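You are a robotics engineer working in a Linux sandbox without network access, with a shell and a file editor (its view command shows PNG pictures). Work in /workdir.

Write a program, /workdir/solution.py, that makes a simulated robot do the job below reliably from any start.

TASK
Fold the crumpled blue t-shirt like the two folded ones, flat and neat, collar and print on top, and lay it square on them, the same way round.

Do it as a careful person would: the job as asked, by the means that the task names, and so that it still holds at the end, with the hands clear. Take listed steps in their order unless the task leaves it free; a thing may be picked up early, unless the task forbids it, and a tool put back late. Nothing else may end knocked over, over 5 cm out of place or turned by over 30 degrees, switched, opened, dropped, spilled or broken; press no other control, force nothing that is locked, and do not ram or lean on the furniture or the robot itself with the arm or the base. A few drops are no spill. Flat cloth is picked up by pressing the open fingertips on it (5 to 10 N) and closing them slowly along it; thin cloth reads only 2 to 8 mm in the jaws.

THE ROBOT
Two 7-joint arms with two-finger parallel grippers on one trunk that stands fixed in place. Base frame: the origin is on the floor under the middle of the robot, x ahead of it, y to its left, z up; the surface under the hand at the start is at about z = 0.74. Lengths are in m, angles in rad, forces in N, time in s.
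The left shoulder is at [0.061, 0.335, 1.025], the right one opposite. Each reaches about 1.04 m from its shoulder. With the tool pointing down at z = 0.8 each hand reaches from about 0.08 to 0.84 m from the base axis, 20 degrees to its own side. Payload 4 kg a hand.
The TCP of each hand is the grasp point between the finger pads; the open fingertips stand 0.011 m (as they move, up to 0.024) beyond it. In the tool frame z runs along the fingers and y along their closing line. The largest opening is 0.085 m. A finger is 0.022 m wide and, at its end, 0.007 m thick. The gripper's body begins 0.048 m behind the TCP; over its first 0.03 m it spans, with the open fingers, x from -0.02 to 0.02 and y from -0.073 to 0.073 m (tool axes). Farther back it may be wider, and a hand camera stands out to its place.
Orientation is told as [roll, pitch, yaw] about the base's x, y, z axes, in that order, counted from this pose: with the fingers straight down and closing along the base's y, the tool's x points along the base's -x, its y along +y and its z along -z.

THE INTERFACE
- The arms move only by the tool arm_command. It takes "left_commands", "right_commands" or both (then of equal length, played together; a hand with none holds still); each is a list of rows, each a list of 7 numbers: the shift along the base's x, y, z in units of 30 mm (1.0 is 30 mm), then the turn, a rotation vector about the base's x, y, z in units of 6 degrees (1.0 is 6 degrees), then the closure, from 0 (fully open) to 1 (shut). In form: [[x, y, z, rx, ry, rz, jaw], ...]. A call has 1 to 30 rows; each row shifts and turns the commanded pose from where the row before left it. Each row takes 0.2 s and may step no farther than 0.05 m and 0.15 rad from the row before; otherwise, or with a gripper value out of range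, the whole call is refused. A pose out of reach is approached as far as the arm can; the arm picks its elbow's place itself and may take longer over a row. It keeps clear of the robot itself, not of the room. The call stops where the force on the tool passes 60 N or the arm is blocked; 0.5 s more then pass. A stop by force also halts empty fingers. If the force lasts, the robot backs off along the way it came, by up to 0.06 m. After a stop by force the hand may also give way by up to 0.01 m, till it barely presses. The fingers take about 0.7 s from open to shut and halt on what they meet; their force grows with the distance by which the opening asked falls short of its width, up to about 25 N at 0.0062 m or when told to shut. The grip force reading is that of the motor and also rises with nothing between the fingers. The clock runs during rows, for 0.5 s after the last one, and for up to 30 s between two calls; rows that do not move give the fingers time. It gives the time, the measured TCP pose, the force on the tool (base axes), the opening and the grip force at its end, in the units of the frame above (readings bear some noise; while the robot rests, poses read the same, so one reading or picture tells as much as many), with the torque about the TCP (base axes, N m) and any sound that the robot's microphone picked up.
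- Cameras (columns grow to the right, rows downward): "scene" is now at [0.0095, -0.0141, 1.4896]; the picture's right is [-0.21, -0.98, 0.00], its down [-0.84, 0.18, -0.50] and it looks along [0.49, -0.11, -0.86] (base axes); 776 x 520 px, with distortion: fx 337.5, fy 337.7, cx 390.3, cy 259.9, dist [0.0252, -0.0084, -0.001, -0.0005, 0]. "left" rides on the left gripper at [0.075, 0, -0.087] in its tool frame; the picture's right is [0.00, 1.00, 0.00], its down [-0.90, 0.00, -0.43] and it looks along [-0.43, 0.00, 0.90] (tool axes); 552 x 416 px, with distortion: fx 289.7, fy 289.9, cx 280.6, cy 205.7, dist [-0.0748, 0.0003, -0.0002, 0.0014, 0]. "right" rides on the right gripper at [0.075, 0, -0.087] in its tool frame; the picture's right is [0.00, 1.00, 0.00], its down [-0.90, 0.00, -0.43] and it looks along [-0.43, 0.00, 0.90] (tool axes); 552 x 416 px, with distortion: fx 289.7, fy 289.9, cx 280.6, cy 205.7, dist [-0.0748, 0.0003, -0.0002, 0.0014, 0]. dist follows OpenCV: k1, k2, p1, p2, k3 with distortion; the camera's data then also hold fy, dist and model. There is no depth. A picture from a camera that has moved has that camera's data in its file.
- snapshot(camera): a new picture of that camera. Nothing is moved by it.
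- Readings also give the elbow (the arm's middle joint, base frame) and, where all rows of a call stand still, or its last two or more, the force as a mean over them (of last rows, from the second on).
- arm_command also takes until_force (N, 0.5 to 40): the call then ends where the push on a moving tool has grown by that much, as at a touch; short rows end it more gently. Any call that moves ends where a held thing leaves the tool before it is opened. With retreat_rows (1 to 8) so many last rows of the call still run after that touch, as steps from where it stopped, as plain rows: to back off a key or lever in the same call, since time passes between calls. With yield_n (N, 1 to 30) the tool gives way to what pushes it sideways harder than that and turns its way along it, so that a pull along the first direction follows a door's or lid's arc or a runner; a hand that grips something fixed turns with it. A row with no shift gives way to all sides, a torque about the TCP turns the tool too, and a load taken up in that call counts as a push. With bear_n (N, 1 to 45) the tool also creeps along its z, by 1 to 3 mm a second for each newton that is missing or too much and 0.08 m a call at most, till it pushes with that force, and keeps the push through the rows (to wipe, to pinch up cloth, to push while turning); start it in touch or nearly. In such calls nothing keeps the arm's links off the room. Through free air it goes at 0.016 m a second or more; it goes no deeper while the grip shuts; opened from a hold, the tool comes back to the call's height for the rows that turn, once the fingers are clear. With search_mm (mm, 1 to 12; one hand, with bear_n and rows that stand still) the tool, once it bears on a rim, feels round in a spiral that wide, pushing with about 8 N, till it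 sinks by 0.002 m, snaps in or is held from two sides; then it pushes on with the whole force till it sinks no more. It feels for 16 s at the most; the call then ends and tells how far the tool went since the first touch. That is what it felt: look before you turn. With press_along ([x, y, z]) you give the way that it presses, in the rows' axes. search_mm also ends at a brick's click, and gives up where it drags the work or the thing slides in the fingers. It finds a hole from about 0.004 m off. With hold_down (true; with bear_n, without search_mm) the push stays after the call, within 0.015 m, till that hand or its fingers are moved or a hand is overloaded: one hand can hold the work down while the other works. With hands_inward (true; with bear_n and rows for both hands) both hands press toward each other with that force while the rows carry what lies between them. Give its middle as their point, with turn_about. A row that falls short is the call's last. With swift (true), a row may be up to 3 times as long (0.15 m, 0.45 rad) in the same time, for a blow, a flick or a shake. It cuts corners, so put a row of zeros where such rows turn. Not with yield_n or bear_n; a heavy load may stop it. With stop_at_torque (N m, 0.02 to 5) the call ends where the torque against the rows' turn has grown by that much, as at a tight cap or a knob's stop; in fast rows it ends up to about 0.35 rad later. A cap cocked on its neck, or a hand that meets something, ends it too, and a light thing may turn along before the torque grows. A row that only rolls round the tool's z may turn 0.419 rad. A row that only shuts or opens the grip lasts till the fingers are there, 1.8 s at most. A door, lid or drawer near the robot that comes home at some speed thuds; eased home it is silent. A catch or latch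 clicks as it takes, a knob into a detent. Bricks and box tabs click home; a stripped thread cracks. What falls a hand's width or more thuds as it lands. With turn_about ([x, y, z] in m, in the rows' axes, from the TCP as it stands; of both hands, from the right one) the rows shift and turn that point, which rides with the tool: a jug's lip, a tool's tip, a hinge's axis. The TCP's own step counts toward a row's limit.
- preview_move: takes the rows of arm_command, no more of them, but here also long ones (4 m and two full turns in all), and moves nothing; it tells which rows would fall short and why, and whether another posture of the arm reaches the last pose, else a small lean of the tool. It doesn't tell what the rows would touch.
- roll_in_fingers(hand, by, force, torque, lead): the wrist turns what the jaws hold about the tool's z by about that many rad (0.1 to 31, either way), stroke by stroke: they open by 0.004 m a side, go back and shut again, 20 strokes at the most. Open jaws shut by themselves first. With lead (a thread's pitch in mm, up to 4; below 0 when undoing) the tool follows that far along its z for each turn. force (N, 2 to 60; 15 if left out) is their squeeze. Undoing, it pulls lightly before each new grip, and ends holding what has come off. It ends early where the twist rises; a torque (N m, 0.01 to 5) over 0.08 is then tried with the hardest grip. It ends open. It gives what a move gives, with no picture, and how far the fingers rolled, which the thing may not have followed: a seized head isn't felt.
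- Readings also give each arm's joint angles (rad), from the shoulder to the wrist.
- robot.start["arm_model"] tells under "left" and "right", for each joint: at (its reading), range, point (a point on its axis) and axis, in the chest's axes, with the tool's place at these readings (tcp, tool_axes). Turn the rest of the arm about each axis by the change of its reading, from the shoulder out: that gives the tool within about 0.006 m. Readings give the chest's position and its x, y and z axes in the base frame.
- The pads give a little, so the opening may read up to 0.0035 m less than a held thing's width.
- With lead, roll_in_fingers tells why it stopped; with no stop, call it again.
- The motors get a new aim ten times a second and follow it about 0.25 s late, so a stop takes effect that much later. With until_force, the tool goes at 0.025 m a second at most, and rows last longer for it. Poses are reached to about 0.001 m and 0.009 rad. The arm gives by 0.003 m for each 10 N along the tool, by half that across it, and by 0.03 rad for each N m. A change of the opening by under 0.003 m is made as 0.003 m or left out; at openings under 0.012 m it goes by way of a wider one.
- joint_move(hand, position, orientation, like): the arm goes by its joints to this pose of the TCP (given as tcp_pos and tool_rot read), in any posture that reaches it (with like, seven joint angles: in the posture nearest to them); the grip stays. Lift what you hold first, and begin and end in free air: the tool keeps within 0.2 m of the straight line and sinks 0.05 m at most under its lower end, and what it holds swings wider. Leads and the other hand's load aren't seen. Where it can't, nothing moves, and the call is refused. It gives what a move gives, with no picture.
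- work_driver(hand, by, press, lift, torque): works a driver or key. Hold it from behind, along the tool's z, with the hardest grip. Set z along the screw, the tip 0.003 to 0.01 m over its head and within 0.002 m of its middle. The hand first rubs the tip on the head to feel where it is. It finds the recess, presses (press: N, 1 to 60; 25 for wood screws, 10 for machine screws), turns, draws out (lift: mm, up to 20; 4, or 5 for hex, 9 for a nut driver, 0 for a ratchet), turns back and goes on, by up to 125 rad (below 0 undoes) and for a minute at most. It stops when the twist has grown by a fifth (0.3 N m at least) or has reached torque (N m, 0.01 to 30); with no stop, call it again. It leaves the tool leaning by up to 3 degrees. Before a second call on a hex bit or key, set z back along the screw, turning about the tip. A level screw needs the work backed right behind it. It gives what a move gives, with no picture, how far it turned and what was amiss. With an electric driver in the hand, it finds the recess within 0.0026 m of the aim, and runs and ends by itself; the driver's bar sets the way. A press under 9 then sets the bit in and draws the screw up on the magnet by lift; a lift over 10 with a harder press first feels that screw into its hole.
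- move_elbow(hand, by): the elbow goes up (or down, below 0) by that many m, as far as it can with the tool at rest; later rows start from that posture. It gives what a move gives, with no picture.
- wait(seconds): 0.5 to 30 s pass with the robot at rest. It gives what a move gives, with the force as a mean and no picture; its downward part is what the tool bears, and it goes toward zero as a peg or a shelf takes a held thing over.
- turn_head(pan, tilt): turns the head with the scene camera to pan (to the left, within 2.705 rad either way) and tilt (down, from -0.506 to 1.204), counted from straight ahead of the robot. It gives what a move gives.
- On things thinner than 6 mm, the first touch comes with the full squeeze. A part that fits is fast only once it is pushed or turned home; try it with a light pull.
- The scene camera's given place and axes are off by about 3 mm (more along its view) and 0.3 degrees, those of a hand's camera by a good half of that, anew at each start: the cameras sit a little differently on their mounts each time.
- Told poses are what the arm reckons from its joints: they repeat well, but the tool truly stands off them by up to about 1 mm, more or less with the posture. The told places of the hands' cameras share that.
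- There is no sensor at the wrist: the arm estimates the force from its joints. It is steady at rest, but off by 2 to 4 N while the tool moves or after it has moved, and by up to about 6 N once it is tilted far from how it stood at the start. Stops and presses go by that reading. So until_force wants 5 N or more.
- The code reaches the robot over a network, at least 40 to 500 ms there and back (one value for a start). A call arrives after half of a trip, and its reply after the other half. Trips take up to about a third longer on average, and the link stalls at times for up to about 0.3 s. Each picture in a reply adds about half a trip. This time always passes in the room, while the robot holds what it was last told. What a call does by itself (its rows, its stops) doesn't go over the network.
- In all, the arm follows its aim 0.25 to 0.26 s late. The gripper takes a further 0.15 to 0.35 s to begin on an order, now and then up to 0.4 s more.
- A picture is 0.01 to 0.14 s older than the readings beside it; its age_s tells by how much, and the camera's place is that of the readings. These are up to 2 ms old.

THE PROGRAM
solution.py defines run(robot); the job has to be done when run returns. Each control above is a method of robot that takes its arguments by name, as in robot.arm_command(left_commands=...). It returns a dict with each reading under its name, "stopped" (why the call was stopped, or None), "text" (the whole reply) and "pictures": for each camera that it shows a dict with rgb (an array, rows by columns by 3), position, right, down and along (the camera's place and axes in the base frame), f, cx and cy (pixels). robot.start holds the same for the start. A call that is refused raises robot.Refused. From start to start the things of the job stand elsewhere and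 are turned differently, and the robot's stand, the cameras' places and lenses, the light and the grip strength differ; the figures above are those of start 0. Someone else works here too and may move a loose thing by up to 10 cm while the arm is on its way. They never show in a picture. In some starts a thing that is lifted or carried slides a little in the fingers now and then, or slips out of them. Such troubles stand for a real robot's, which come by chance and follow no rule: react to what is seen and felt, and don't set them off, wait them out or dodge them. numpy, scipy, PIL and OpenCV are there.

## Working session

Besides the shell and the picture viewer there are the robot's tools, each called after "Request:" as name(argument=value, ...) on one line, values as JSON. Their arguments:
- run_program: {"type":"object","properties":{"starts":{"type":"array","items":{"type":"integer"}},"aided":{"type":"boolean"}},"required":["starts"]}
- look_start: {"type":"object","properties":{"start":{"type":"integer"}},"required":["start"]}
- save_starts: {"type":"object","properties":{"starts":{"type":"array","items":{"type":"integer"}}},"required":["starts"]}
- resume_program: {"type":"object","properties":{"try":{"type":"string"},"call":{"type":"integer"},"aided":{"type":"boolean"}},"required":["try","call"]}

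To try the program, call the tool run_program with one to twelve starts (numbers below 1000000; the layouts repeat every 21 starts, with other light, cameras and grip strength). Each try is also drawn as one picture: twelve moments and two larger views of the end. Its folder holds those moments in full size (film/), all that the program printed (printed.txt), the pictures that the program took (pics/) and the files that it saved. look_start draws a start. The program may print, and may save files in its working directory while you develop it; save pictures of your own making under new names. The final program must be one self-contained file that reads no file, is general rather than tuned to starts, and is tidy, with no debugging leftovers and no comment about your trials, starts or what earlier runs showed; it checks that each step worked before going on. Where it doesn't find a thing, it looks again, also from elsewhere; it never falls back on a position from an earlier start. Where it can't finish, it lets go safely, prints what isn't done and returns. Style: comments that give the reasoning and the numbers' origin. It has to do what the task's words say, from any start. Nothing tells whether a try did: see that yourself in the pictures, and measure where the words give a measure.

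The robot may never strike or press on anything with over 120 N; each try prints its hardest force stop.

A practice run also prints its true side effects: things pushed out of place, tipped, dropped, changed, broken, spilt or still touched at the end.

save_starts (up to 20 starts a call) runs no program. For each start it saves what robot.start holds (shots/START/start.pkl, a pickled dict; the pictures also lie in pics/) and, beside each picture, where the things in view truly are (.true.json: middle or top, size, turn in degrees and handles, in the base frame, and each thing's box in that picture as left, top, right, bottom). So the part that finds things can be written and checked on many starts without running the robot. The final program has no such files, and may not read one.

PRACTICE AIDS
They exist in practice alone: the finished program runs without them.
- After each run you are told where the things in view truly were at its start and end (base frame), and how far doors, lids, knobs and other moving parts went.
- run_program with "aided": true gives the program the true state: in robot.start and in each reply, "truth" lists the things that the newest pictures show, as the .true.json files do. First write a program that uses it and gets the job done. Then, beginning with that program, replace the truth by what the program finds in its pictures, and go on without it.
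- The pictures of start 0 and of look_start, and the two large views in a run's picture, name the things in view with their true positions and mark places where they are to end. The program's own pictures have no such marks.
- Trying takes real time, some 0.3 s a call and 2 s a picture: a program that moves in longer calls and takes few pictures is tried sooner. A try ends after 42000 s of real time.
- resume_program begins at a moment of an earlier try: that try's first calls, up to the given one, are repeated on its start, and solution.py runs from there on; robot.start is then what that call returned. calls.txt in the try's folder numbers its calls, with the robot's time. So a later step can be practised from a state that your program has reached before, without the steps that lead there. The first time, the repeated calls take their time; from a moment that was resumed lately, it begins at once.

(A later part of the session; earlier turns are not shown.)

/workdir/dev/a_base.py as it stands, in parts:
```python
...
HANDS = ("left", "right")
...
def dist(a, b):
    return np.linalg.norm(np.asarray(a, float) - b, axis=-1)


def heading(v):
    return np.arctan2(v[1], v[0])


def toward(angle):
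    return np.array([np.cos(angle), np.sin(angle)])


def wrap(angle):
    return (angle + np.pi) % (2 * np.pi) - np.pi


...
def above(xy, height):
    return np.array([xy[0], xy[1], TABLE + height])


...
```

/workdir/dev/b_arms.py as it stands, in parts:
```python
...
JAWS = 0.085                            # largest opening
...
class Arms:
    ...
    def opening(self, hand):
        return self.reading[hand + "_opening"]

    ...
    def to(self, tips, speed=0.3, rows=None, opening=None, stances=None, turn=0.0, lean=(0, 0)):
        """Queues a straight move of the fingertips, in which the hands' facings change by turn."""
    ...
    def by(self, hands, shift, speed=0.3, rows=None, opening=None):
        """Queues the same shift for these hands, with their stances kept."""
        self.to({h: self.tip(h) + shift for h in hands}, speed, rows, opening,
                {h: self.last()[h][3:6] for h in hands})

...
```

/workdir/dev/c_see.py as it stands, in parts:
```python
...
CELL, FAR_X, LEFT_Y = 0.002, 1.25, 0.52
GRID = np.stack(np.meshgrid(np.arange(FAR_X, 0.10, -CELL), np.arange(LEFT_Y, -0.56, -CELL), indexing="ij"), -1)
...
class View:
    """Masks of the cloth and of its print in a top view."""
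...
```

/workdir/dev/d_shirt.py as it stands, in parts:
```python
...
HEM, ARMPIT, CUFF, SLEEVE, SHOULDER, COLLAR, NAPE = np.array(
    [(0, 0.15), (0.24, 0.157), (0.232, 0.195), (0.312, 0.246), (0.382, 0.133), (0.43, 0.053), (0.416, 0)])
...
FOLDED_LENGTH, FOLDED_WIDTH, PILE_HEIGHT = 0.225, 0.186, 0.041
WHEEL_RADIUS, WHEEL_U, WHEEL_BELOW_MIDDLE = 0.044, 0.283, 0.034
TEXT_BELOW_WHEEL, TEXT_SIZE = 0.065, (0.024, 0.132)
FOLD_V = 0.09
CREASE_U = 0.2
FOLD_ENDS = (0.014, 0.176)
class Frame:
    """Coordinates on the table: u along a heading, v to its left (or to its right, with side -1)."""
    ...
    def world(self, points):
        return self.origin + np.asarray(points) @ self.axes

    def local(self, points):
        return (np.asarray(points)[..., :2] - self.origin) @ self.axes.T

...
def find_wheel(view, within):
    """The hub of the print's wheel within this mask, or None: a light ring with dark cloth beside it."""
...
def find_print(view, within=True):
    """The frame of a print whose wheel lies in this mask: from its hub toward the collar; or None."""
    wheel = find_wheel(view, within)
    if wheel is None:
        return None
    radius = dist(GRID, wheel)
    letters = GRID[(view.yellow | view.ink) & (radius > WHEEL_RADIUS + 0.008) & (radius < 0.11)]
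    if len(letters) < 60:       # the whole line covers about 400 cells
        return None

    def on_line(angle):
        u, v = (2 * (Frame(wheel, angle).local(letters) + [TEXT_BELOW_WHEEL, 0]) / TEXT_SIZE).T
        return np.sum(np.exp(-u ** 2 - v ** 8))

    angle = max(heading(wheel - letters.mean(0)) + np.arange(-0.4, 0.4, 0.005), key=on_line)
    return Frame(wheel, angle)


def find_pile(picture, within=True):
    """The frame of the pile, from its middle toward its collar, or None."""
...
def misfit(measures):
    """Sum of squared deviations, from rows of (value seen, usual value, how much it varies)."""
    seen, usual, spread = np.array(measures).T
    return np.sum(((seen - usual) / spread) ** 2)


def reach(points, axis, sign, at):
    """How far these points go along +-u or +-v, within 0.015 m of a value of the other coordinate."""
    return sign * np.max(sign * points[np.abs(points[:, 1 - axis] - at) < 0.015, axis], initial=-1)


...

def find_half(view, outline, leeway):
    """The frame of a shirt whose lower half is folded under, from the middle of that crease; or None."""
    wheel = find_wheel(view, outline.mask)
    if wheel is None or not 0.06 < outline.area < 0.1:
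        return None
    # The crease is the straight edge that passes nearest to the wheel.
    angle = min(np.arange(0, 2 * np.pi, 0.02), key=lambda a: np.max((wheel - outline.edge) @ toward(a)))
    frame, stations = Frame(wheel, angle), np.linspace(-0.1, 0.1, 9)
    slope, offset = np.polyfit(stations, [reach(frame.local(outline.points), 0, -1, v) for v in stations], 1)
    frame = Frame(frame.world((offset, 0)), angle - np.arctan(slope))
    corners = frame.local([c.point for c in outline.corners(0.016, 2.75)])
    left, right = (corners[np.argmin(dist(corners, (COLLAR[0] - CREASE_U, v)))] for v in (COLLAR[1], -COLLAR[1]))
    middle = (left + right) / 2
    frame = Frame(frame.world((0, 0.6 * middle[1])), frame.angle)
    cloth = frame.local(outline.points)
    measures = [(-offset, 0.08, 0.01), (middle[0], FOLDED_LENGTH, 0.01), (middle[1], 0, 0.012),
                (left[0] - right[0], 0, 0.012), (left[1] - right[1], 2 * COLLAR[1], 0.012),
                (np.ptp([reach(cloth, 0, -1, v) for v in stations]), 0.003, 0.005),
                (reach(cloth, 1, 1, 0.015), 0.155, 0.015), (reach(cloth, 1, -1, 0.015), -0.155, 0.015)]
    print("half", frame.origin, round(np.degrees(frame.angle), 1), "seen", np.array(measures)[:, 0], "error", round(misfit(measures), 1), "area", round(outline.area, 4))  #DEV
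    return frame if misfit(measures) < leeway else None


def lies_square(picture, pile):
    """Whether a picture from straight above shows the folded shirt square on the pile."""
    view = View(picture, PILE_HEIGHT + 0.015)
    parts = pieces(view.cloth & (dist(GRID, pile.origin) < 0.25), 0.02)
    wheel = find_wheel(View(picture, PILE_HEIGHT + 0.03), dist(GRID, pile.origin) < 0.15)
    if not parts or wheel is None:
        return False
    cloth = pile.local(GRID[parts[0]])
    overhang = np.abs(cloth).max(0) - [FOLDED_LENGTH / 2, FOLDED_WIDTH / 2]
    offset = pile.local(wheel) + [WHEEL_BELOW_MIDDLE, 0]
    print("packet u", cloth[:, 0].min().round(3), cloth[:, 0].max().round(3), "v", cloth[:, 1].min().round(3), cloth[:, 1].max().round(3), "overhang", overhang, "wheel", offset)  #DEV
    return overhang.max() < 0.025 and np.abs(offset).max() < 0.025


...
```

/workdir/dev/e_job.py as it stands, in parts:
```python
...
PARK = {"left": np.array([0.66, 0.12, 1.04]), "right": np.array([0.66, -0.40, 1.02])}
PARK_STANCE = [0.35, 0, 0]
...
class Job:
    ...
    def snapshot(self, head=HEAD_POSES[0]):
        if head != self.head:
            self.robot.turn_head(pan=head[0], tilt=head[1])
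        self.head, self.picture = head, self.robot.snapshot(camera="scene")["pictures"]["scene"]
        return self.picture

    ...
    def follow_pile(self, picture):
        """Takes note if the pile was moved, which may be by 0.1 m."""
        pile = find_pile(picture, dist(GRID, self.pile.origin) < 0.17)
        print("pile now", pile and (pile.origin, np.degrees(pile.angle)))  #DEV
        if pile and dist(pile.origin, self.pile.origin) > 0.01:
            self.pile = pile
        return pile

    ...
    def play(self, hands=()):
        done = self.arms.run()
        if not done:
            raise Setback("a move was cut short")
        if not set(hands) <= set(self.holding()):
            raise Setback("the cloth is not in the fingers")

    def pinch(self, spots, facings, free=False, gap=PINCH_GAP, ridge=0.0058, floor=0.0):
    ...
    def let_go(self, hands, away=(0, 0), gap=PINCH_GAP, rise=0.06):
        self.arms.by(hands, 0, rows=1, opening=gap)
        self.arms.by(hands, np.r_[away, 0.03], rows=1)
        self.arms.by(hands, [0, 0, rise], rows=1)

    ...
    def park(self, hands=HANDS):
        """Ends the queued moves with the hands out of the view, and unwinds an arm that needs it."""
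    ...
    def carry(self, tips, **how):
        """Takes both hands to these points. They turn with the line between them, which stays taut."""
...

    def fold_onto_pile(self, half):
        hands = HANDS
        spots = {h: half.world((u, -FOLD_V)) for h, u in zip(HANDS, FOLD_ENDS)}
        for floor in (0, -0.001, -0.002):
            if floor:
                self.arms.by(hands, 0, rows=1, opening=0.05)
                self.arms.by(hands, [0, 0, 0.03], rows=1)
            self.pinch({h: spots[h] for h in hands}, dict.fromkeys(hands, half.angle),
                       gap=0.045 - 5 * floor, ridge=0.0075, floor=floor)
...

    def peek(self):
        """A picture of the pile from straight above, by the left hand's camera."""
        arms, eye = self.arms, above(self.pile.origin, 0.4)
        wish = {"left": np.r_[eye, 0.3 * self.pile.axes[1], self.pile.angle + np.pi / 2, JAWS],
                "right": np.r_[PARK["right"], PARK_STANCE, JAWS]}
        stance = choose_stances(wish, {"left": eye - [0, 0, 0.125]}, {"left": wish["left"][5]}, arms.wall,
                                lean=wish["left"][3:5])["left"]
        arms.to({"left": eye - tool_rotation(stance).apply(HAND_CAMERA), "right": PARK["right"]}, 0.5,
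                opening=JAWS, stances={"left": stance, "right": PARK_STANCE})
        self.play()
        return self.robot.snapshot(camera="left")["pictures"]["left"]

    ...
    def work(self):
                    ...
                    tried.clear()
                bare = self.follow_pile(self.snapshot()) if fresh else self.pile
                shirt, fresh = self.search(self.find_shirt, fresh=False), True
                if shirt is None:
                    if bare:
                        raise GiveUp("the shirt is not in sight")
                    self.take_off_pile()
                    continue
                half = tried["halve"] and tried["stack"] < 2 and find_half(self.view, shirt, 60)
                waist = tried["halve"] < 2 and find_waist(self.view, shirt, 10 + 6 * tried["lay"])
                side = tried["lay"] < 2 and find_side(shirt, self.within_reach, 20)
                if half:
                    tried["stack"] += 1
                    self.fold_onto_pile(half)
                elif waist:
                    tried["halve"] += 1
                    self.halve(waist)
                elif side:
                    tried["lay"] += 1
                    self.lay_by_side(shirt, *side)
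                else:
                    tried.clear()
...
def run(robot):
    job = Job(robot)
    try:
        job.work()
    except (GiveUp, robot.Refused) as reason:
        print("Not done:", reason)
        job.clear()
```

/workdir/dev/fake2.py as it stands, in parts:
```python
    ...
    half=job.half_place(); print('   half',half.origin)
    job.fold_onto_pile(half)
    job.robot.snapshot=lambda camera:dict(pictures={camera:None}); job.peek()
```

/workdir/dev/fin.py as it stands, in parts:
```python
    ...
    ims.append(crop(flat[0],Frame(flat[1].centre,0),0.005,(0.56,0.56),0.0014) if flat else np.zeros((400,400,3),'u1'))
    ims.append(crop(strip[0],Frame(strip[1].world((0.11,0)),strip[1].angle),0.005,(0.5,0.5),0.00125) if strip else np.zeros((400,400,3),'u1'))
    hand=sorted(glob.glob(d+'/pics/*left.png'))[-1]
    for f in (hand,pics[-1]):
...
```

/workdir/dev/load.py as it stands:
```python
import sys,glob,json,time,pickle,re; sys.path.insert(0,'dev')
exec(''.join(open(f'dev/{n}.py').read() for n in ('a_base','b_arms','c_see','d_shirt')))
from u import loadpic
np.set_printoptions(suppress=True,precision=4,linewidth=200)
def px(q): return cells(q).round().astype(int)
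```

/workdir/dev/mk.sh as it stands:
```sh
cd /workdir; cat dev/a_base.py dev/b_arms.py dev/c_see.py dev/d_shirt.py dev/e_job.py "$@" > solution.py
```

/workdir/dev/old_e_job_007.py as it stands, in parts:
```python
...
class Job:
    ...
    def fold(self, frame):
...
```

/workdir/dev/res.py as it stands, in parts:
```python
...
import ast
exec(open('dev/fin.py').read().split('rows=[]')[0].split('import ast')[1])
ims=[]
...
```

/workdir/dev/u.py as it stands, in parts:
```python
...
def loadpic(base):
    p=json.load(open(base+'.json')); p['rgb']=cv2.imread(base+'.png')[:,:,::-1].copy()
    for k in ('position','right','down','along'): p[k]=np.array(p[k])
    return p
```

View /workdir/dev/m.jpg

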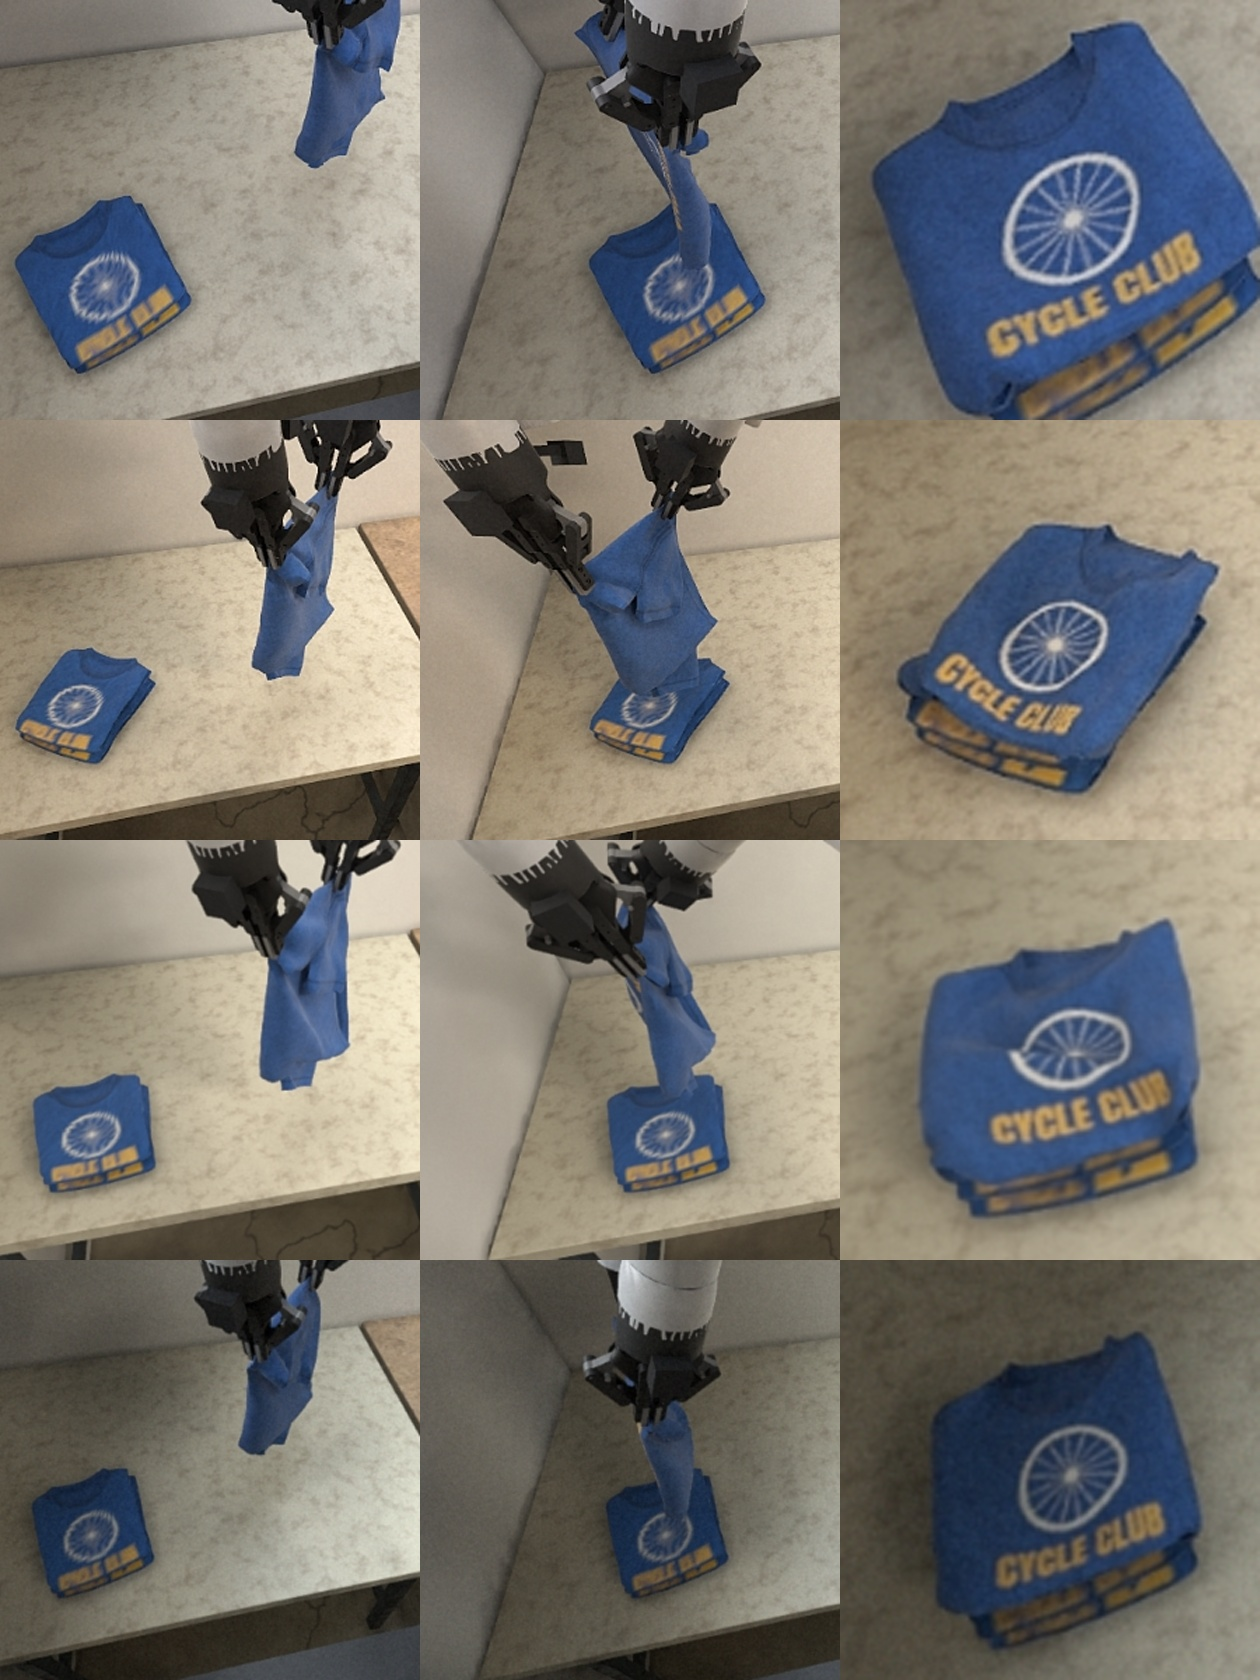

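```bash
cd /workdir; grep -h "T \[\[" runs/018_start19/printed.txt | cut -c1-150; grep -h "T \[\[" runs/018_start9/printed.txt | cut -c1-150;  cat > dev/t18.py <<'E'
exec(open('dev/load.py').read())
ims=[]
for d in sorted(sum([glob.glob(f'runs/{a}*') for a in sys.argv[1:]],[])):
    pics=sorted(glob.glob(d+'/pics/*scene.png')); pile=find_pile(loadpic(pics[1][:-4]),GRID[...,1]>0.05)
    f=sorted(glob.glob(d+'/pics/*left.png'))[-1]; p=loadpic(f[:-4]); v=View(p,PILE_HEIGHT+0.02)
    print(d,find_wheel(v,dist(GRID,pile.origin)<0.15),lies_square(p,pile))
    c,r=px(pile.origin); sl=np.s_[max(r-100,0):r+100,c-100:c+100]
    m=np.dstack([v.blue,v.cloth,v.ink]).astype('u1')*200
    ims.append(np.hstack([cv2.resize(p['rgb'][...,::-1],(530,400)),cv2.resize(v.rgb[sl][...,::-1],(400,400)),cv2.resize(m[sl],(400,400))]))
cv2.imwrite('dev/m.jpg',np.vstack(ims))
E
python3 dev/t18.py 018
```

```text
     T [[0.52, -0.123, 0.742], [0.59, -0.127, 0.767], [0.54, -0.032, 0.741], [0.586, -0.183, 0.741]] [0.632, -0.014, 0.741] 0.21 0.813 box [[0.62, -0.
     T [[0.499, -0.028, 0.747], [0.523, -0.117, 0.742], [0.493, -0.333, 0.765], [0.609, -0.225, 0.745]] [0.587, -0.378, 0.87] 0.32 0.915 box [[0.631, 
     T [[0.794, 0.021, 0.782], [0.62, -0.098, 0.742], [0.624, -0.4, 0.751], [0.665, -0.212, 0.741]] [0.813, -0.405, 0.759] 0.57 0.796 box [[0.814, -0.
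     T [[0.815, 0.019, 0.749], [0.624, -0.099, 0.742], [0.624, -0.4, 0.751], [0.665, -0.214, 0.741]] [0.815, -0.402, 0.743] 0.61 0.775 box [[0.82, -0.
     T [[0.669, -0.007, 0.741], [0.482, -0.013, 0.742], [0.426, -0.337, 0.752], [0.884, -0.209, 0.747]] [0.681, -0.372, 0.744] 0.85 0.773 box [[0.887,
     T [[0.734, -0.077, 0.749], [0.537, -0.28, 0.744], [0.5, -0.293, 0.741], [0.684, -0.03, 0.741]] [0.667, -0.214, 0.742] 0.5 0.772 box [[0.724, -0.0
     T [[0.603, -0.252, 0.929], [0.593, -0.217, 1.12], [0.544, -0.209, 1.032], [0.552, -0.185, 0.846]] [0.648, -0.233, 1.084] 0.11 1.175 box [[0.656, 
     T [[0.659, 0.076, 0.912], [0.641, 0.114, 1.097], [0.592, 0.114, 1.007], [0.607, 0.127, 0.828]] [0.703, 0.106, 1.071] 0.1 1.152 box [[0.71, 0.116,
     T [[0.714, 0.186, 0.783], [0.645, 0.116, 0.794], [0.642, 0.208, 0.795], [0.627, 0.171, 0.783]] [0.718, 0.119, 0.776] 0.31 0.835 box [[0.749, 0.22
     T [[0.714, 0.186, 0.783], [0.645, 0.116, 0.794], [0.642, 0.208, 0.795], [0.627, 0.171, 0.783]] [0.718, 0.119, 0.776] 0.31 0.835 box [[0.749, 0.22
     T [[0.454, -0.081, 0.742], [0.505, -0.129, 0.767], [0.527, -0.024, 0.741], [0.466, -0.169, 0.741]] [0.61, -0.068, 0.741] 0.21 0.813 box [[0.647, 
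     T [[0.415, -0.036, 0.742], [0.413, -0.096, 0.741], [0.391, -0.322, 0.753], [0.501, -0.193, 0.761]] [0.496, -0.403, 0.864] 0.29 0.91 box [[0.425, 
     T [[0.77, 0.025, 0.773], [0.569, -0.1, 0.742], [0.58, -0.405, 0.746], [0.616, -0.214, 0.741]] [0.763, -0.427, 0.757] 0.55 0.797 box [[0.787, -0.4
     T [[0.782, 0.032, 0.742], [0.569, -0.099, 0.742], [0.583, -0.403, 0.746], [0.615, -0.213, 0.741]] [0.765, -0.42, 0.742] 0.61 0.766 box [[0.79, -0
     T [[0.531, 0.017, 0.742], [0.358, -0.007, 0.742], [0.291, -0.339, 0.742], [0.751, -0.209, 0.749]] [0.546, -0.372, 0.742] 0.85 0.772 box [[0.754, 
     T [[0.674, -0.051, 0.753], [0.487, -0.257, 0.743], [0.414, -0.258, 0.741], [0.633, 0.032, 0.741]] [0.6, -0.191, 0.742] 0.5 0.775 box [[0.68, -0.0
     T [[0.549, -0.218, 0.927], [0.536, -0.203, 1.112], [0.481, -0.193, 1.026], [0.51, -0.163, 0.849]] [0.589, -0.213, 1.094] 0.1 1.171 box [[0.599, -
     T [[0.549, 0.154, 0.91], [0.529, 0.166, 1.087], [0.486, 0.13, 0.998], [0.486, 0.165, 0.833]] [0.571, 0.196, 1.079] 0.1 1.148 box [[0.57, 0.168, 1
     T [[0.518, 0.266, 0.783], [0.526, 0.189, 0.787], [0.456, 0.244, 0.786], [0.469, 0.206, 0.782]] [0.569, 0.22, 0.778] 0.31 0.819 box [[0.576, 0.149
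     T [[0.518, 0.266, 0.783], [0.526, 0.189, 0.787], [0.456, 0.244, 0.786], [0.469, 0.206, 0.782]] [0.569, 0.22, 0.778] 0.31 0.819 box [[0.576, 0.149
packet u -0.111 0.119 v -0.108 0.092 overhang [0.0065 0.0154] wheel [ 0.0114 -0.0125]
runs/018_start18 [0.381 0.192] True
runs/018_start19 [0.602  0.1955] False
packet u -0.121 0.123 v -0.114 0.09 overhang [0.0106 0.0209] wheel [ 0.0076 -0.0207]
runs/018_start5 [0.661 0.219] True
packet u -0.118 0.119 v -0.115 0.093 overhang [0.0068 0.0217] wheel [ 0.0135 -0.0197]
runs/018_start9 [0.4313 0.2007] True
```

View /workdir/dev/m.jpg

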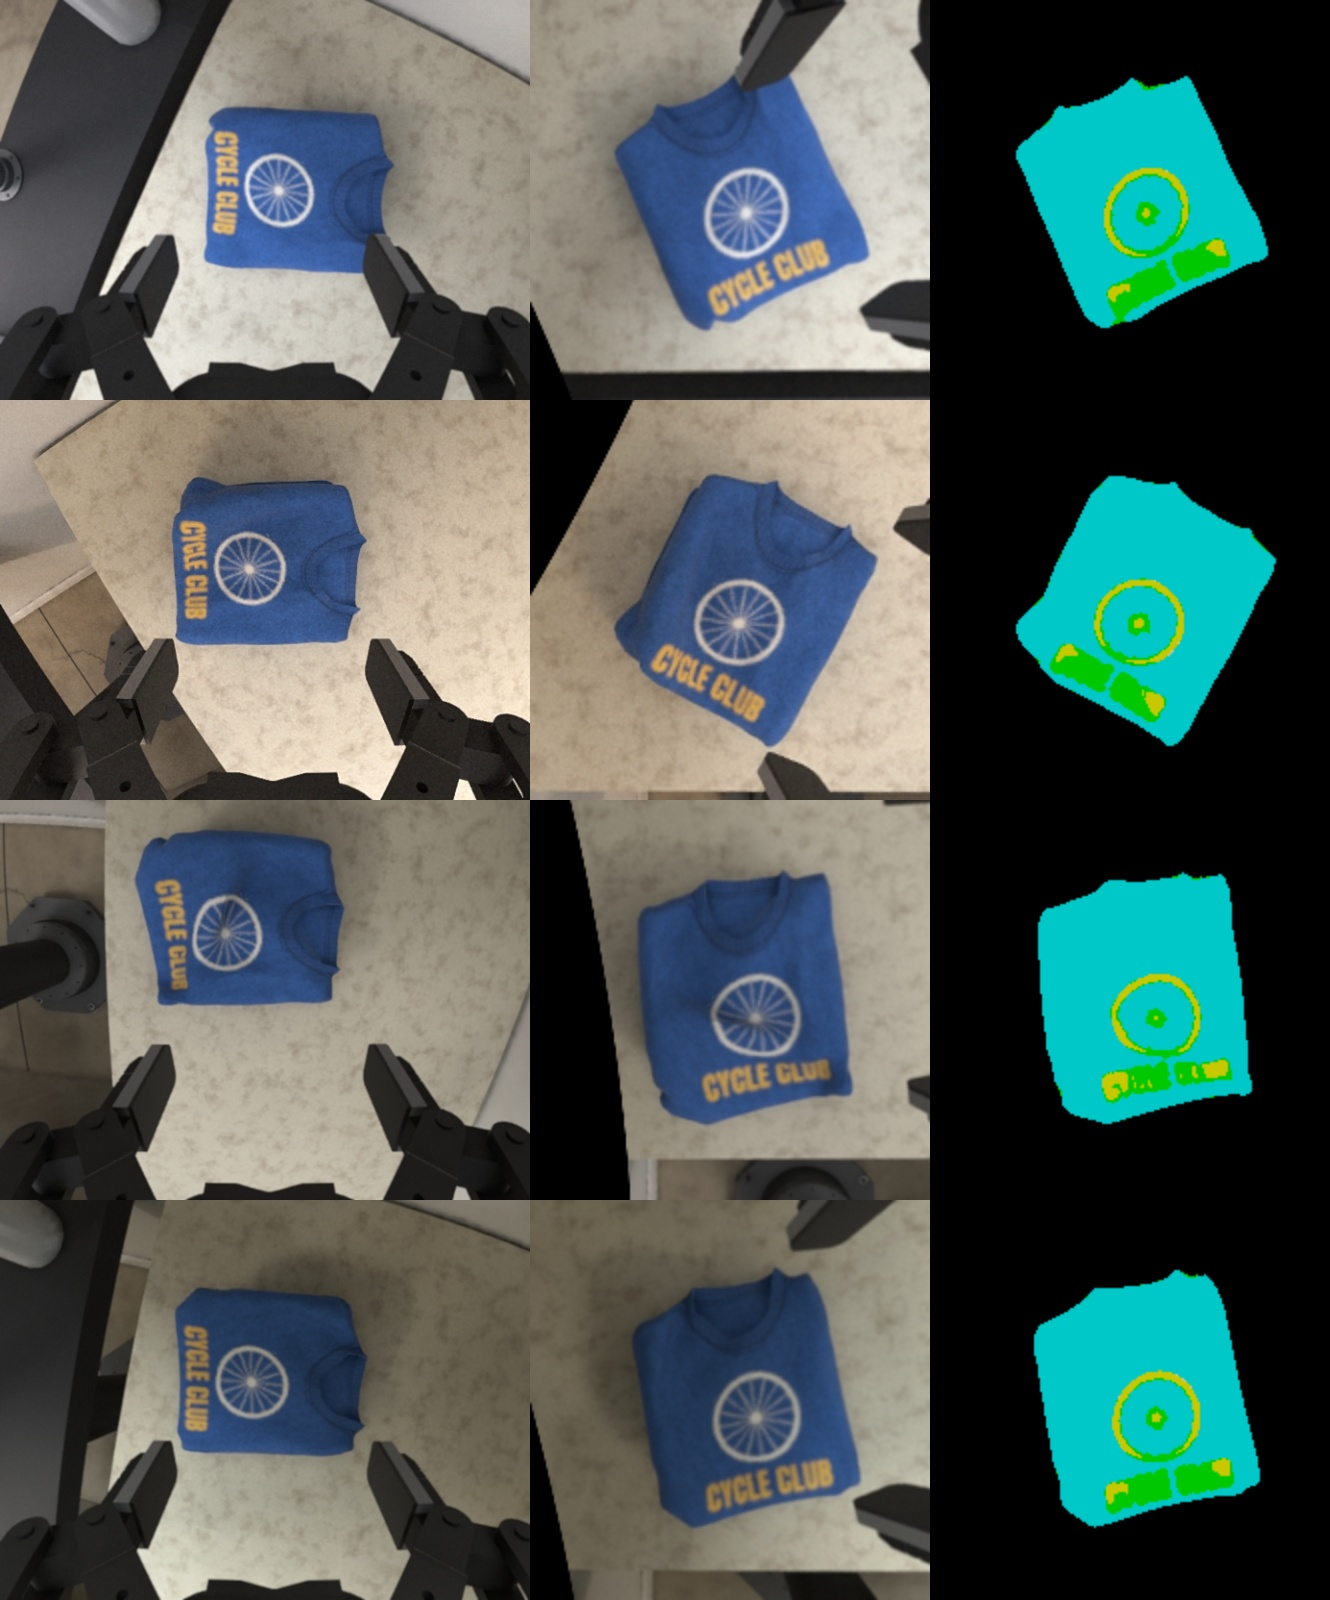

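```bash
cd /workdir; cat > dev/t19.py <<'E'
exec(open('dev/load.py').read())
def sc(view,within,R):
    light = (np.clip(view.light - 1, 0, 2) / 2 + ~view.blue) * view.cloth
    size = int(0.06 / CELL)
    off_rim = np.abs(CELL * np.hypot(*np.mgrid[-size:size + 1, -size:size + 1]) - R)
    rim, beside = off_rim < 0.003, np.abs(off_rim - 0.009) < 0.002
    score = cv2.filter2D(light.astype("f4"), -1, (rim / rim.sum() - beside / beside.sum()).astype("f4"))*within
    return round(float(score.max()),2)
Rs=(0.038,0.040,0.042,0.044,0.046)
for d in sorted(glob.glob('runs/018*')):
    pics=sorted(glob.glob(d+'/pics/*scene.png')); pile=find_pile(loadpic(pics[1][:-4]),GRID[...,1]>0.05); near=dist(GRID,pile.origin)<0.15
    print(d,'pile',[sc(View(loadpic(pics[1][:-4]),PILE_HEIGHT),near,R) for R in Rs])
    for f in pics[1:7]: print('   ',f[-13:],[sc(View(loadpic(f[:-4]),0.005),~near,R) for R in Rs])
    f=sorted(glob.glob(d+'/pics/*left.png'))[-1]; print('    hand',[sc(View(loadpic(f[:-4]),PILE_HEIGHT+0.025),near,R) for R in Rs])
E
python3 dev/t19.py
```

```text
runs/018_start18 pile [0.46, 1.14, 1.41, 1.28, 0.72]
    006_scene.png [0.1, 0.1, 0.09, 0.1, 0.09]
    010_scene.png [0.32, 0.29, 0.25, 0.25, 0.3]
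    017_scene.png [0.61, 0.61, 0.59, 0.56, 0.56]
    019_scene.png [0.42, 0.48, 0.6, 0.62, 0.59]
    025_scene.png [0.87, 0.89, 0.8, 0.83, 0.75]
    031_scene.png [0.99, 1.2, 1.02, 0.73, 0.74]
    hand [1.3, 1.38, 0.99, 0.68, 0.65]
runs/018_start19 pile [0.43, 1.06, 1.33, 1.24, 0.78]
    006_scene.png [0.13, 0.12, 0.11, 0.11, 0.11]
    010_scene.png [0.24, 0.23, 0.2, 0.18, 0.17]
    017_scene.png [0.53, 0.53, 0.54, 0.54, 0.56]
    019_scene.png [0.41, 0.39, 0.57, 0.62, 0.62]
    025_scene.png [0.8, 0.7, 0.61, 0.67, 0.67]
    031_scene.png [0.85, 1.15, 1.03, 0.71, 0.62]
    hand [1.34, 1.61, 1.26, 0.56, 0.48]
runs/018_start5 pile [0.5, 1.14, 1.3, 1.17, 0.6]
    006_scene.png [0.11, 0.1, 0.1, 0.1, 0.1]
    010_scene.png [0.12, 0.12, 0.11, 0.11, 0.1]
    017_scene.png [0.37, 0.37, 0.36, 0.35, 0.36]
    019_scene.png [0.25, 0.27, 0.28, 0.28, 0.25]
    025_scene.png [0.91, 0.75, 0.57, 0.53, 0.48]
    031_scene.png [0.56, 0.54, 0.57, 0.59, 0.57]
    hand [1.41, 1.4, 0.92, 0.63, 0.52]
runs/018_start9 pile [0.42, 1.11, 1.34, 1.29, 0.74]
    006_scene.png [0.17, 0.16, 0.15, 0.14, 0.14]
    010_scene.png [0.11, 0.1, 0.1, 0.09, 0.09]
    017_scene.png [0.52, 0.51, 0.53, 0.56, 0.6]
    019_scene.png [0.29, 0.29, 0.44, 0.48, 0.48]
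    025_scene.png [0.9, 1.04, 0.82, 0.67, 0.65]
    031_scene.png [0.83, 1.23, 1.21, 0.84, 0.62]
    hand [1.21, 1.63, 1.45, 0.81, 0.52]
```

```bash
cd /workdir; python3 - <<'E'
s=open('dev/d_shirt.py').read()
s=s.replace("WHEEL_BELOW_MIDDLE = 0.044, 0.283","WHEEL_BELOW_MIDDLE = 0.041, 0.283").replace("WHEEL_RADIUS + 0.008","WHEEL_RADIUS + 0.011")
s=s.replace("FOLD_V = 0.09\n","FOLD_V = 0.1\n")
a=s.index('def find_half'); b=s.index('def lies_square')
s=s[:a]+'''def find_half(view, outline, leeway):
    """For a shirt whose lower half is folded under: the near and far end of its right fold. Else None."""
    wheel = find_wheel(view, outline.mask)
    if wheel is None or not 0.06 < outline.area < 0.1:
        return None
    # The crease is the straight edge that passes nearest to the wheel.
    angle = min(np.arange(0, 2 * np.pi, 0.02), key=lambda a: np.max((wheel - outline.edge) @ toward(a)))
    frame, stations = Frame(wheel, angle), np.linspace(-0.1, 0.1, 9)
    slope, offset = np.polyfit(stations, [reach(frame.local(outline.points), 0, -1, v) for v in stations], 1)
    frame = Frame(frame.world((offset, 0)), angle - np.arctan(slope))
    cloth, corners = frame.local(outline.points), frame.local([c.point for c in outline.corners(0.016, 2.75)])
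    left, right = (corners[np.argmin(dist(corners, (FOLDED_LENGTH, v)))] for v in (COLLAR[1], -COLLAR[1]))
    collar, crease = (left + right) / 2, [reach(cloth, 0, -1, v) for v in stations]
    measures = [(-offset, 0.083, 0.01), (collar[0], FOLDED_LENGTH, 0.01), (collar[1], 0, 0.012),
                (left[0] - right[0], 0, 0.012), (left[1] - right[1], 0.096, 0.012), (np.ptp(crease), 0.003, 0.005),
                (reach(cloth, 1, 1, 0.015), 0.155, 0.015), (reach(cloth, 1, -1, 0.015), -0.155, 0.015)]
    print("half", frame.origin, round(np.degrees(frame.angle), 1), "seen", np.array(measures)[:, 0], "error", round(misfit(measures), 1), "area", round(outline.area, 4))  #DEV
    if misfit(measures) > leeway:
        return None
    return list(frame.world([(crease[0] + FOLD_ENDS[0], -FOLD_V), (FOLD_ENDS[1], collar[1] - FOLD_V)]))


'''+s[b:]
s=s.replace("find_wheel(View(picture, PILE_HEIGHT + 0.03), dist","find_wheel(view, dist")
open('dev/d_shirt.py','w').write(s)

s=open('dev/e_job.py').read()
a=s.index('    def fold_onto_pile'); b=s.index('    def peek')
s=s[:a]+'''    def fold_onto_pile(self, ends):
        along = heading(ends[1] - ends[0])
        self.pinch(dict(zip(HANDS, ends)), dict.fromkeys(HANDS, along), gap=0.045, ridge=0.0075)
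        if self.arms.opening("right") < 0.004:
            self.let_go(["right"], gap=0.05, rise=0.01)
            self.pinch({"right": ends[1]}, {"right": along}, gap=0.05, ridge=0.0075, floor=-0.001)

        def hold(line, back, height, **how):
            self.carry({h: above(line.world((u, back)), PILE_HEIGHT + height)
                        for h, u in zip(HANDS, (-0.003, dist(*ends) + 0.003))}, **how)

        self.arms.by(HANDS, [0, 0, 0.05])
        hold(Frame(ends[0], along), 0.06, 0.25)
        hold(Frame(ends[0], along), 0.04, 0.37)
        self.play(HANDS)
        self.follow_pile(self.snapshot())
        edge = Frame(self.pile.world((FOLD_ENDS[0] - FOLDED_LENGTH / 2, -0.081)), self.pile.angle)
        hold(edge, 0, 0.37, speed=0.25)
        hold(edge, 0.015, 0.35, rows=3)
        hold(edge, 0.205, 0.16, speed=0.2)
        hold(edge, 0.15, 0.155, speed=0.15)
        lean = 0.3 * edge.axes[1]
        hold(edge, 0.03, 0.045, speed=0.2, lean=lean)
        hold(edge, 0, 0.016, speed=0.15, lean=lean)
        self.play(HANDS)
        self.stacked = True
        self.let_go(HANDS, -0.02 * edge.axes[1], 0.03, 0.04)
        self.arms.to({"left": above(edge.origin, 0.2), "right": above(edge.world((0.14, -0.22)), 0.2)}, 0.5)

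'''+s[b:]
s=s.replace("above(self.pile.origin, 0.4)","above(self.pile.origin, 0.43)").replace("0.3 * self.pile.axes[1], self.pile.angle + np.pi / 2","0.22 * self.pile.axes[1], self.pile.angle + np.pi / 2")
s=s.replace("self.fold_onto_pile(half)","self.fold_onto_pile(half)").replace("find_half(self.view, shirt, 60)","find_half(self.view, shirt, 25)")
open('dev/e_job.py','w').write(s)
s=open('dev/fin.py').read()
s=s.replace("Frame(strip[1].world((0.11,0)),strip[1].angle)","Frame(Frame(strip[1][0],heading(strip[1][1]-strip[1][0])).world((0.1,0.1)),heading(strip[1][1]-strip[1][0]))").replace("hand=sorted(glob.glob(d+'/pics/*left.png'))[-1]","hand=sorted(glob.glob(d+'/pics/*left.png'))[-1]")
open('dev/fin.py','w').write(s)
s=open('dev/fake2.py').read()
s=s.replace("job.fold_onto_pile(half)","job.fold_onto_pile(list(half.world([(0.014,-0.1),(0.176,-0.11)])))")
open('dev/fake2.py','w').write(s)
E
cat > dev/y_pat.py <<'E'

_peek = Job.peek
def side_view(self):
    arms = self.arms
    arms.to({"right": above(self.pile.world((0, -0.2)), 0.09)}, 0.6, opening=JAWS, stances={"right": np.r_[0.85 * self.pile.axes[1], self.pile.angle - np.pi / 2]})
    arms.run(); self.robot.snapshot(camera="right")
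    arms.to({"right": PARK["right"]}, 0.6, stances={"right": PARK_STANCE}); arms.run()
def peek(self):
    arms = self.arms
    self.park(["left"]); side_view(self)
    for u, v in ((0.07, -0.065), (-0.07, -0.065), (-0.03, 0)):
        spot = self.pile.world((u, v))
        arms.to({"left": above(spot, PILE_HEIGHT + 0.08)}, 0.6, opening=0.04)
        arms.by(["left"], [0, 0, -0.076], 0.2); arms.by(["left"], 0, rows=1); arms.by(["left"], [0, 0, 0.076], 0.2)
    arms.run()
    self.park(["left"]); side_view(self)
    return _peek(self)
Job.peek = peek
E
cat > dev/t20.py <<'E'
exec(open('dev/load.py').read())
for d in sorted(glob.glob('runs/01[4578]*')):
    t=open(d+'/printed.txt').read(); import ast
    T=re.findall(r"T pile (\[.*?\]) (\S+)",t)[:2]
    c,yaw=max([(ast.literal_eval(a),float(b)) for a,b in T],key=lambda t:t[0][2]); true=Frame(c[:2],np.radians(yaw+90))
    p=find_pile(loadpic(sorted(glob.glob(d+'/pics/*scene.png'))[1][:-4])); print(d,true.local(p.origin),round(np.degrees(wrap(p.angle-true.angle)),1))
E
python3 dev/t20.py; python3 dev/t17.py 017 018; sh dev/mk.sh; python3 dev/fake2.py 0 5 19;  sh dev/mk.sh dev/y_pat.py dev/z_debug.py
```

```text
runs/014_start10 [0.0008 0.0021] -1.5
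runs/014_start16 [-0.0041 -0.0019] -0.4
runs/014_start5 [-0.0017  0.003 ] -0.7
runs/014_start9 [0.0067 0.0033] -0.9
runs/015_start13 [ 0.0017 -0.0007] -0.5
runs/015_start18 [-0.0009  0.0034] -0.5
runs/015_start5 [-0.0017  0.003 ] -0.7
runs/015_start9 [0.006  0.0031] -1.2
runs/017_start18 [-0.0009  0.0034] -0.4
runs/017_start19 [-0.0009 -0.0007] -0.5
runs/017_start5 [-0.0017  0.003 ] -0.7
runs/017_start9 [0.006  0.0031] -1.2
runs/018_start18 [-0.0009  0.0034] -0.5
runs/018_start19 [-0.0009 -0.0008] -0.6
runs/018_start5 [-0.0012  0.0031] -0.4
runs/018_start9 [0.006  0.0032] -1.2
half [ 0.8299 -0.2959] -179.5 seen [ 0.0131  0.2036  0.0135  0.      0.      0.0033  0.1619 -0.3182] error 237.2 area 0.0961
half [ 0.8252 -0.2917] -179.1 seen [ 0.0162  0.1975  0.0159  0.      0.      0.0045  0.1579 -0.328 ] error 251.1 area 0.0928
half [ 0.4337 -0.0665] -36.9 seen [ 0.0842  0.2273 -0.0078 -0.0035  0.0825  0.0044  0.1666 -0.1622] error 2.8 area 0.0769
0 side -1 pile [0.44 0.21] 0
side lay -1.0 ink 99 span 0.3006659275674582
   half [ 0.45 -0.05]
    ['fold_onto_pile'] clear 0.041 ['left limit 0.91', 'left limit 0.92', 'right limit 0.85']
0 side 1 pile [0.44 0.21] 0
side lay -1.0 ink 99 span 0.30066592756745814
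    ['park', 'halve'] clear 0.117 ['right elbow x 0.05', 'right elbow x 0.07']
5 side -1 pile [0.68 0.25] 7
side lay -1.0 ink 99 span 0.30067125762003943
   half [ 0.61 -0.04]
    ['peek'] clear 0.057 ['left limit 0.86']
5 side 1 pile [0.68 0.25] 7
side lay -1.0 ink 99 span 0.3006753236530411
    ['halve'] clear 0.15 ['left elbow y 0.34']
    ['park', 'halve'] clear 0.152 ['left elbow y 0.35', 'left elbow y 0.36', 'left elbow y 0.37']
19 side -1 pile [0.62 0.2 ] -29
side lay -1.0 ink 99 span 0.3006659275674582
   half [ 0.5  -0.09]
    ['fold_onto_pile'] clear 0.052 ['left limit 0.86', 'left limit 0.87']
19 side 1 pile [0.62 0.2 ] -29
side lay -1.0 ink 99 span 0.30066592756745814
    ['park', 'halve'] clear 0.137 ['right elbow x 0.06', 'right elbow x 0.07']Traceback (most recent call last):
  File "/workdir/dev/t17.py", line 19, in <module>
    last=h.origin
         ^^^^^^^^
AttributeError: 'list' object has no attribute 'origin'
```

Request:
run_program(starts=[0,13,19,7], aided=true)

```text
start 0: the program ran to its end; ended at 145 s after 40 calls; force stops 0; side effects: none; picture: runs/019_start0/film.png
truly, at the start (base frame, m): blue t-shirt middle [0.405, -0.12, 0.765], its own corners (two of the hem, then the upper outer ends) [[0.338, -0.109, 0.742], [0.399, -0.144, 0.767], [0.397, -0.037, 0.741], [0.37, -0.192, 0.741]], the middle of its top edge [0.487, -0.061, 0.741], 21% lying open; folded blue t-shirt middle [0.44, 0.208, 0.771], turned -90.0 degrees; folded blue t-shirt middle [0.439, 0.199, 0.75], turned -92.0 degrees
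truly, at the end (base frame, m): blue t-shirt middle [0.427, 0.207, 0.793], its own corners (two of the hem, then the upper outer ends) [[0.505, 0.206, 0.783], [0.508, 0.158, 0.788], [0.467, 0.213, 0.792], [0.429, 0.177, 0.783]], the middle of its top edge [0.555, 0.213, 0.785], 31% lying open; folded blue t-shirt middle [0.44, 0.208, 0.771], turned -90.0 degrees; folded blue t-shirt middle [0.439, 0.199, 0.75], turned -92.0 degrees

start 13: the program ran to its end; ended at 137 s after 40 calls; force stops 0; side effects: none; picture: runs/019_start13/film.png
truly, at the start (base frame, m): blue t-shirt middle [0.476, -0.107, 0.765], its own corners (two of the hem, then the upper outer ends) [[0.408, -0.104, 0.742], [0.473, -0.132, 0.767], [0.459, -0.025, 0.741], [0.449, -0.183, 0.741]], the middle of its top edge [0.551, -0.039, 0.741], 20% lying open; folded blue t-shirt middle [0.569, 0.189, 0.771], turned -69.0 degrees; folded blue t-shirt middle [0.571, 0.183, 0.75], turned -72.0 degrees
truly, at the end (base frame, m): blue t-shirt middle [0.548, 0.179, 0.793], its own corners (two of the hem, then the upper outer ends) [[0.608, 0.23, 0.783], [0.659, 0.149, 0.787], [0.574, 0.207, 0.795], [0.581, 0.15, 0.783]], the middle of its top edge [0.657, 0.224, 0.784], 30% lying open; folded blue t-shirt middle [0.569, 0.189, 0.771], turned -69.0 degrees; folded blue t-shirt middle [0.571, 0.183, 0.75], turned -72.0 degrees

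start 19: the program ran to its end; ended at 134 s after 39 calls; force stops 0; side effects: none; picture: runs/019_start19/film.png
truly, at the start (base frame, m): blue t-shirt middle [0.585, -0.103, 0.765], its own corners (two of the hem, then the upper outer ends) [[0.52, -0.123, 0.742], [0.59, -0.127, 0.767], [0.54, -0.032, 0.741], [0.586, -0.183, 0.741]], the middle of its top edge [0.632, -0.014, 0.741], 21% lying open; folded blue t-shirt middle [0.626, 0.205, 0.771], turned -118.0 degrees; folded blue t-shirt middle [0.619, 0.203, 0.75], turned -121.0 degrees
truly, at the end (base frame, m): blue t-shirt middle [0.614, 0.206, 0.793], its own corners (two of the hem, then the upper outer ends) [[0.674, 0.171, 0.783], [0.663, 0.112, 0.79], [0.662, 0.202, 0.794], [0.615, 0.165, 0.783]], the middle of its top edge [0.732, 0.15, 0.784], 31% lying open; folded blue t-shirt middle [0.626, 0.205, 0.771], turned -118.0 degrees; folded blue t-shirt middle [0.619, 0.203, 0.75], turned -121.0 degrees

start 7: the program ran to its end; ended at 136 s after 39 calls; force stops 0; side effects: none; picture: runs/019_start7/film.png
truly, at the start (base frame, m): blue t-shirt middle [0.517, -0.096, 0.765], its own corners (two of the hem, then the upper outer ends) [[0.452, -0.078, 0.742], [0.508, -0.119, 0.767], [0.518, -0.012, 0.741], [0.474, -0.164, 0.741]], the middle of its top edge [0.605, -0.046, 0.741], 21% lying open; folded blue t-shirt middle [0.474, 0.246, 0.771], turned -99.0 degrees; folded blue t-shirt middle [0.471, 0.232, 0.75], turned -102.0 degrees
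truly, at the end (base frame, m): blue t-shirt middle [0.463, 0.25, 0.793], its own corners (two of the hem, then the upper outer ends) [[0.533, 0.243, 0.787], [0.517, 0.162, 0.787], [0.509, 0.25, 0.793], [0.453, 0.235, 0.783]], the middle of its top edge [0.587, 0.233, 0.783], 31% lying open; folded blue t-shirt middle [0.474, 0.246, 0.771], turned -99.0 degrees; folded blue t-shirt middle [0.471, 0.232, 0.75], turned -102.0 degrees
```

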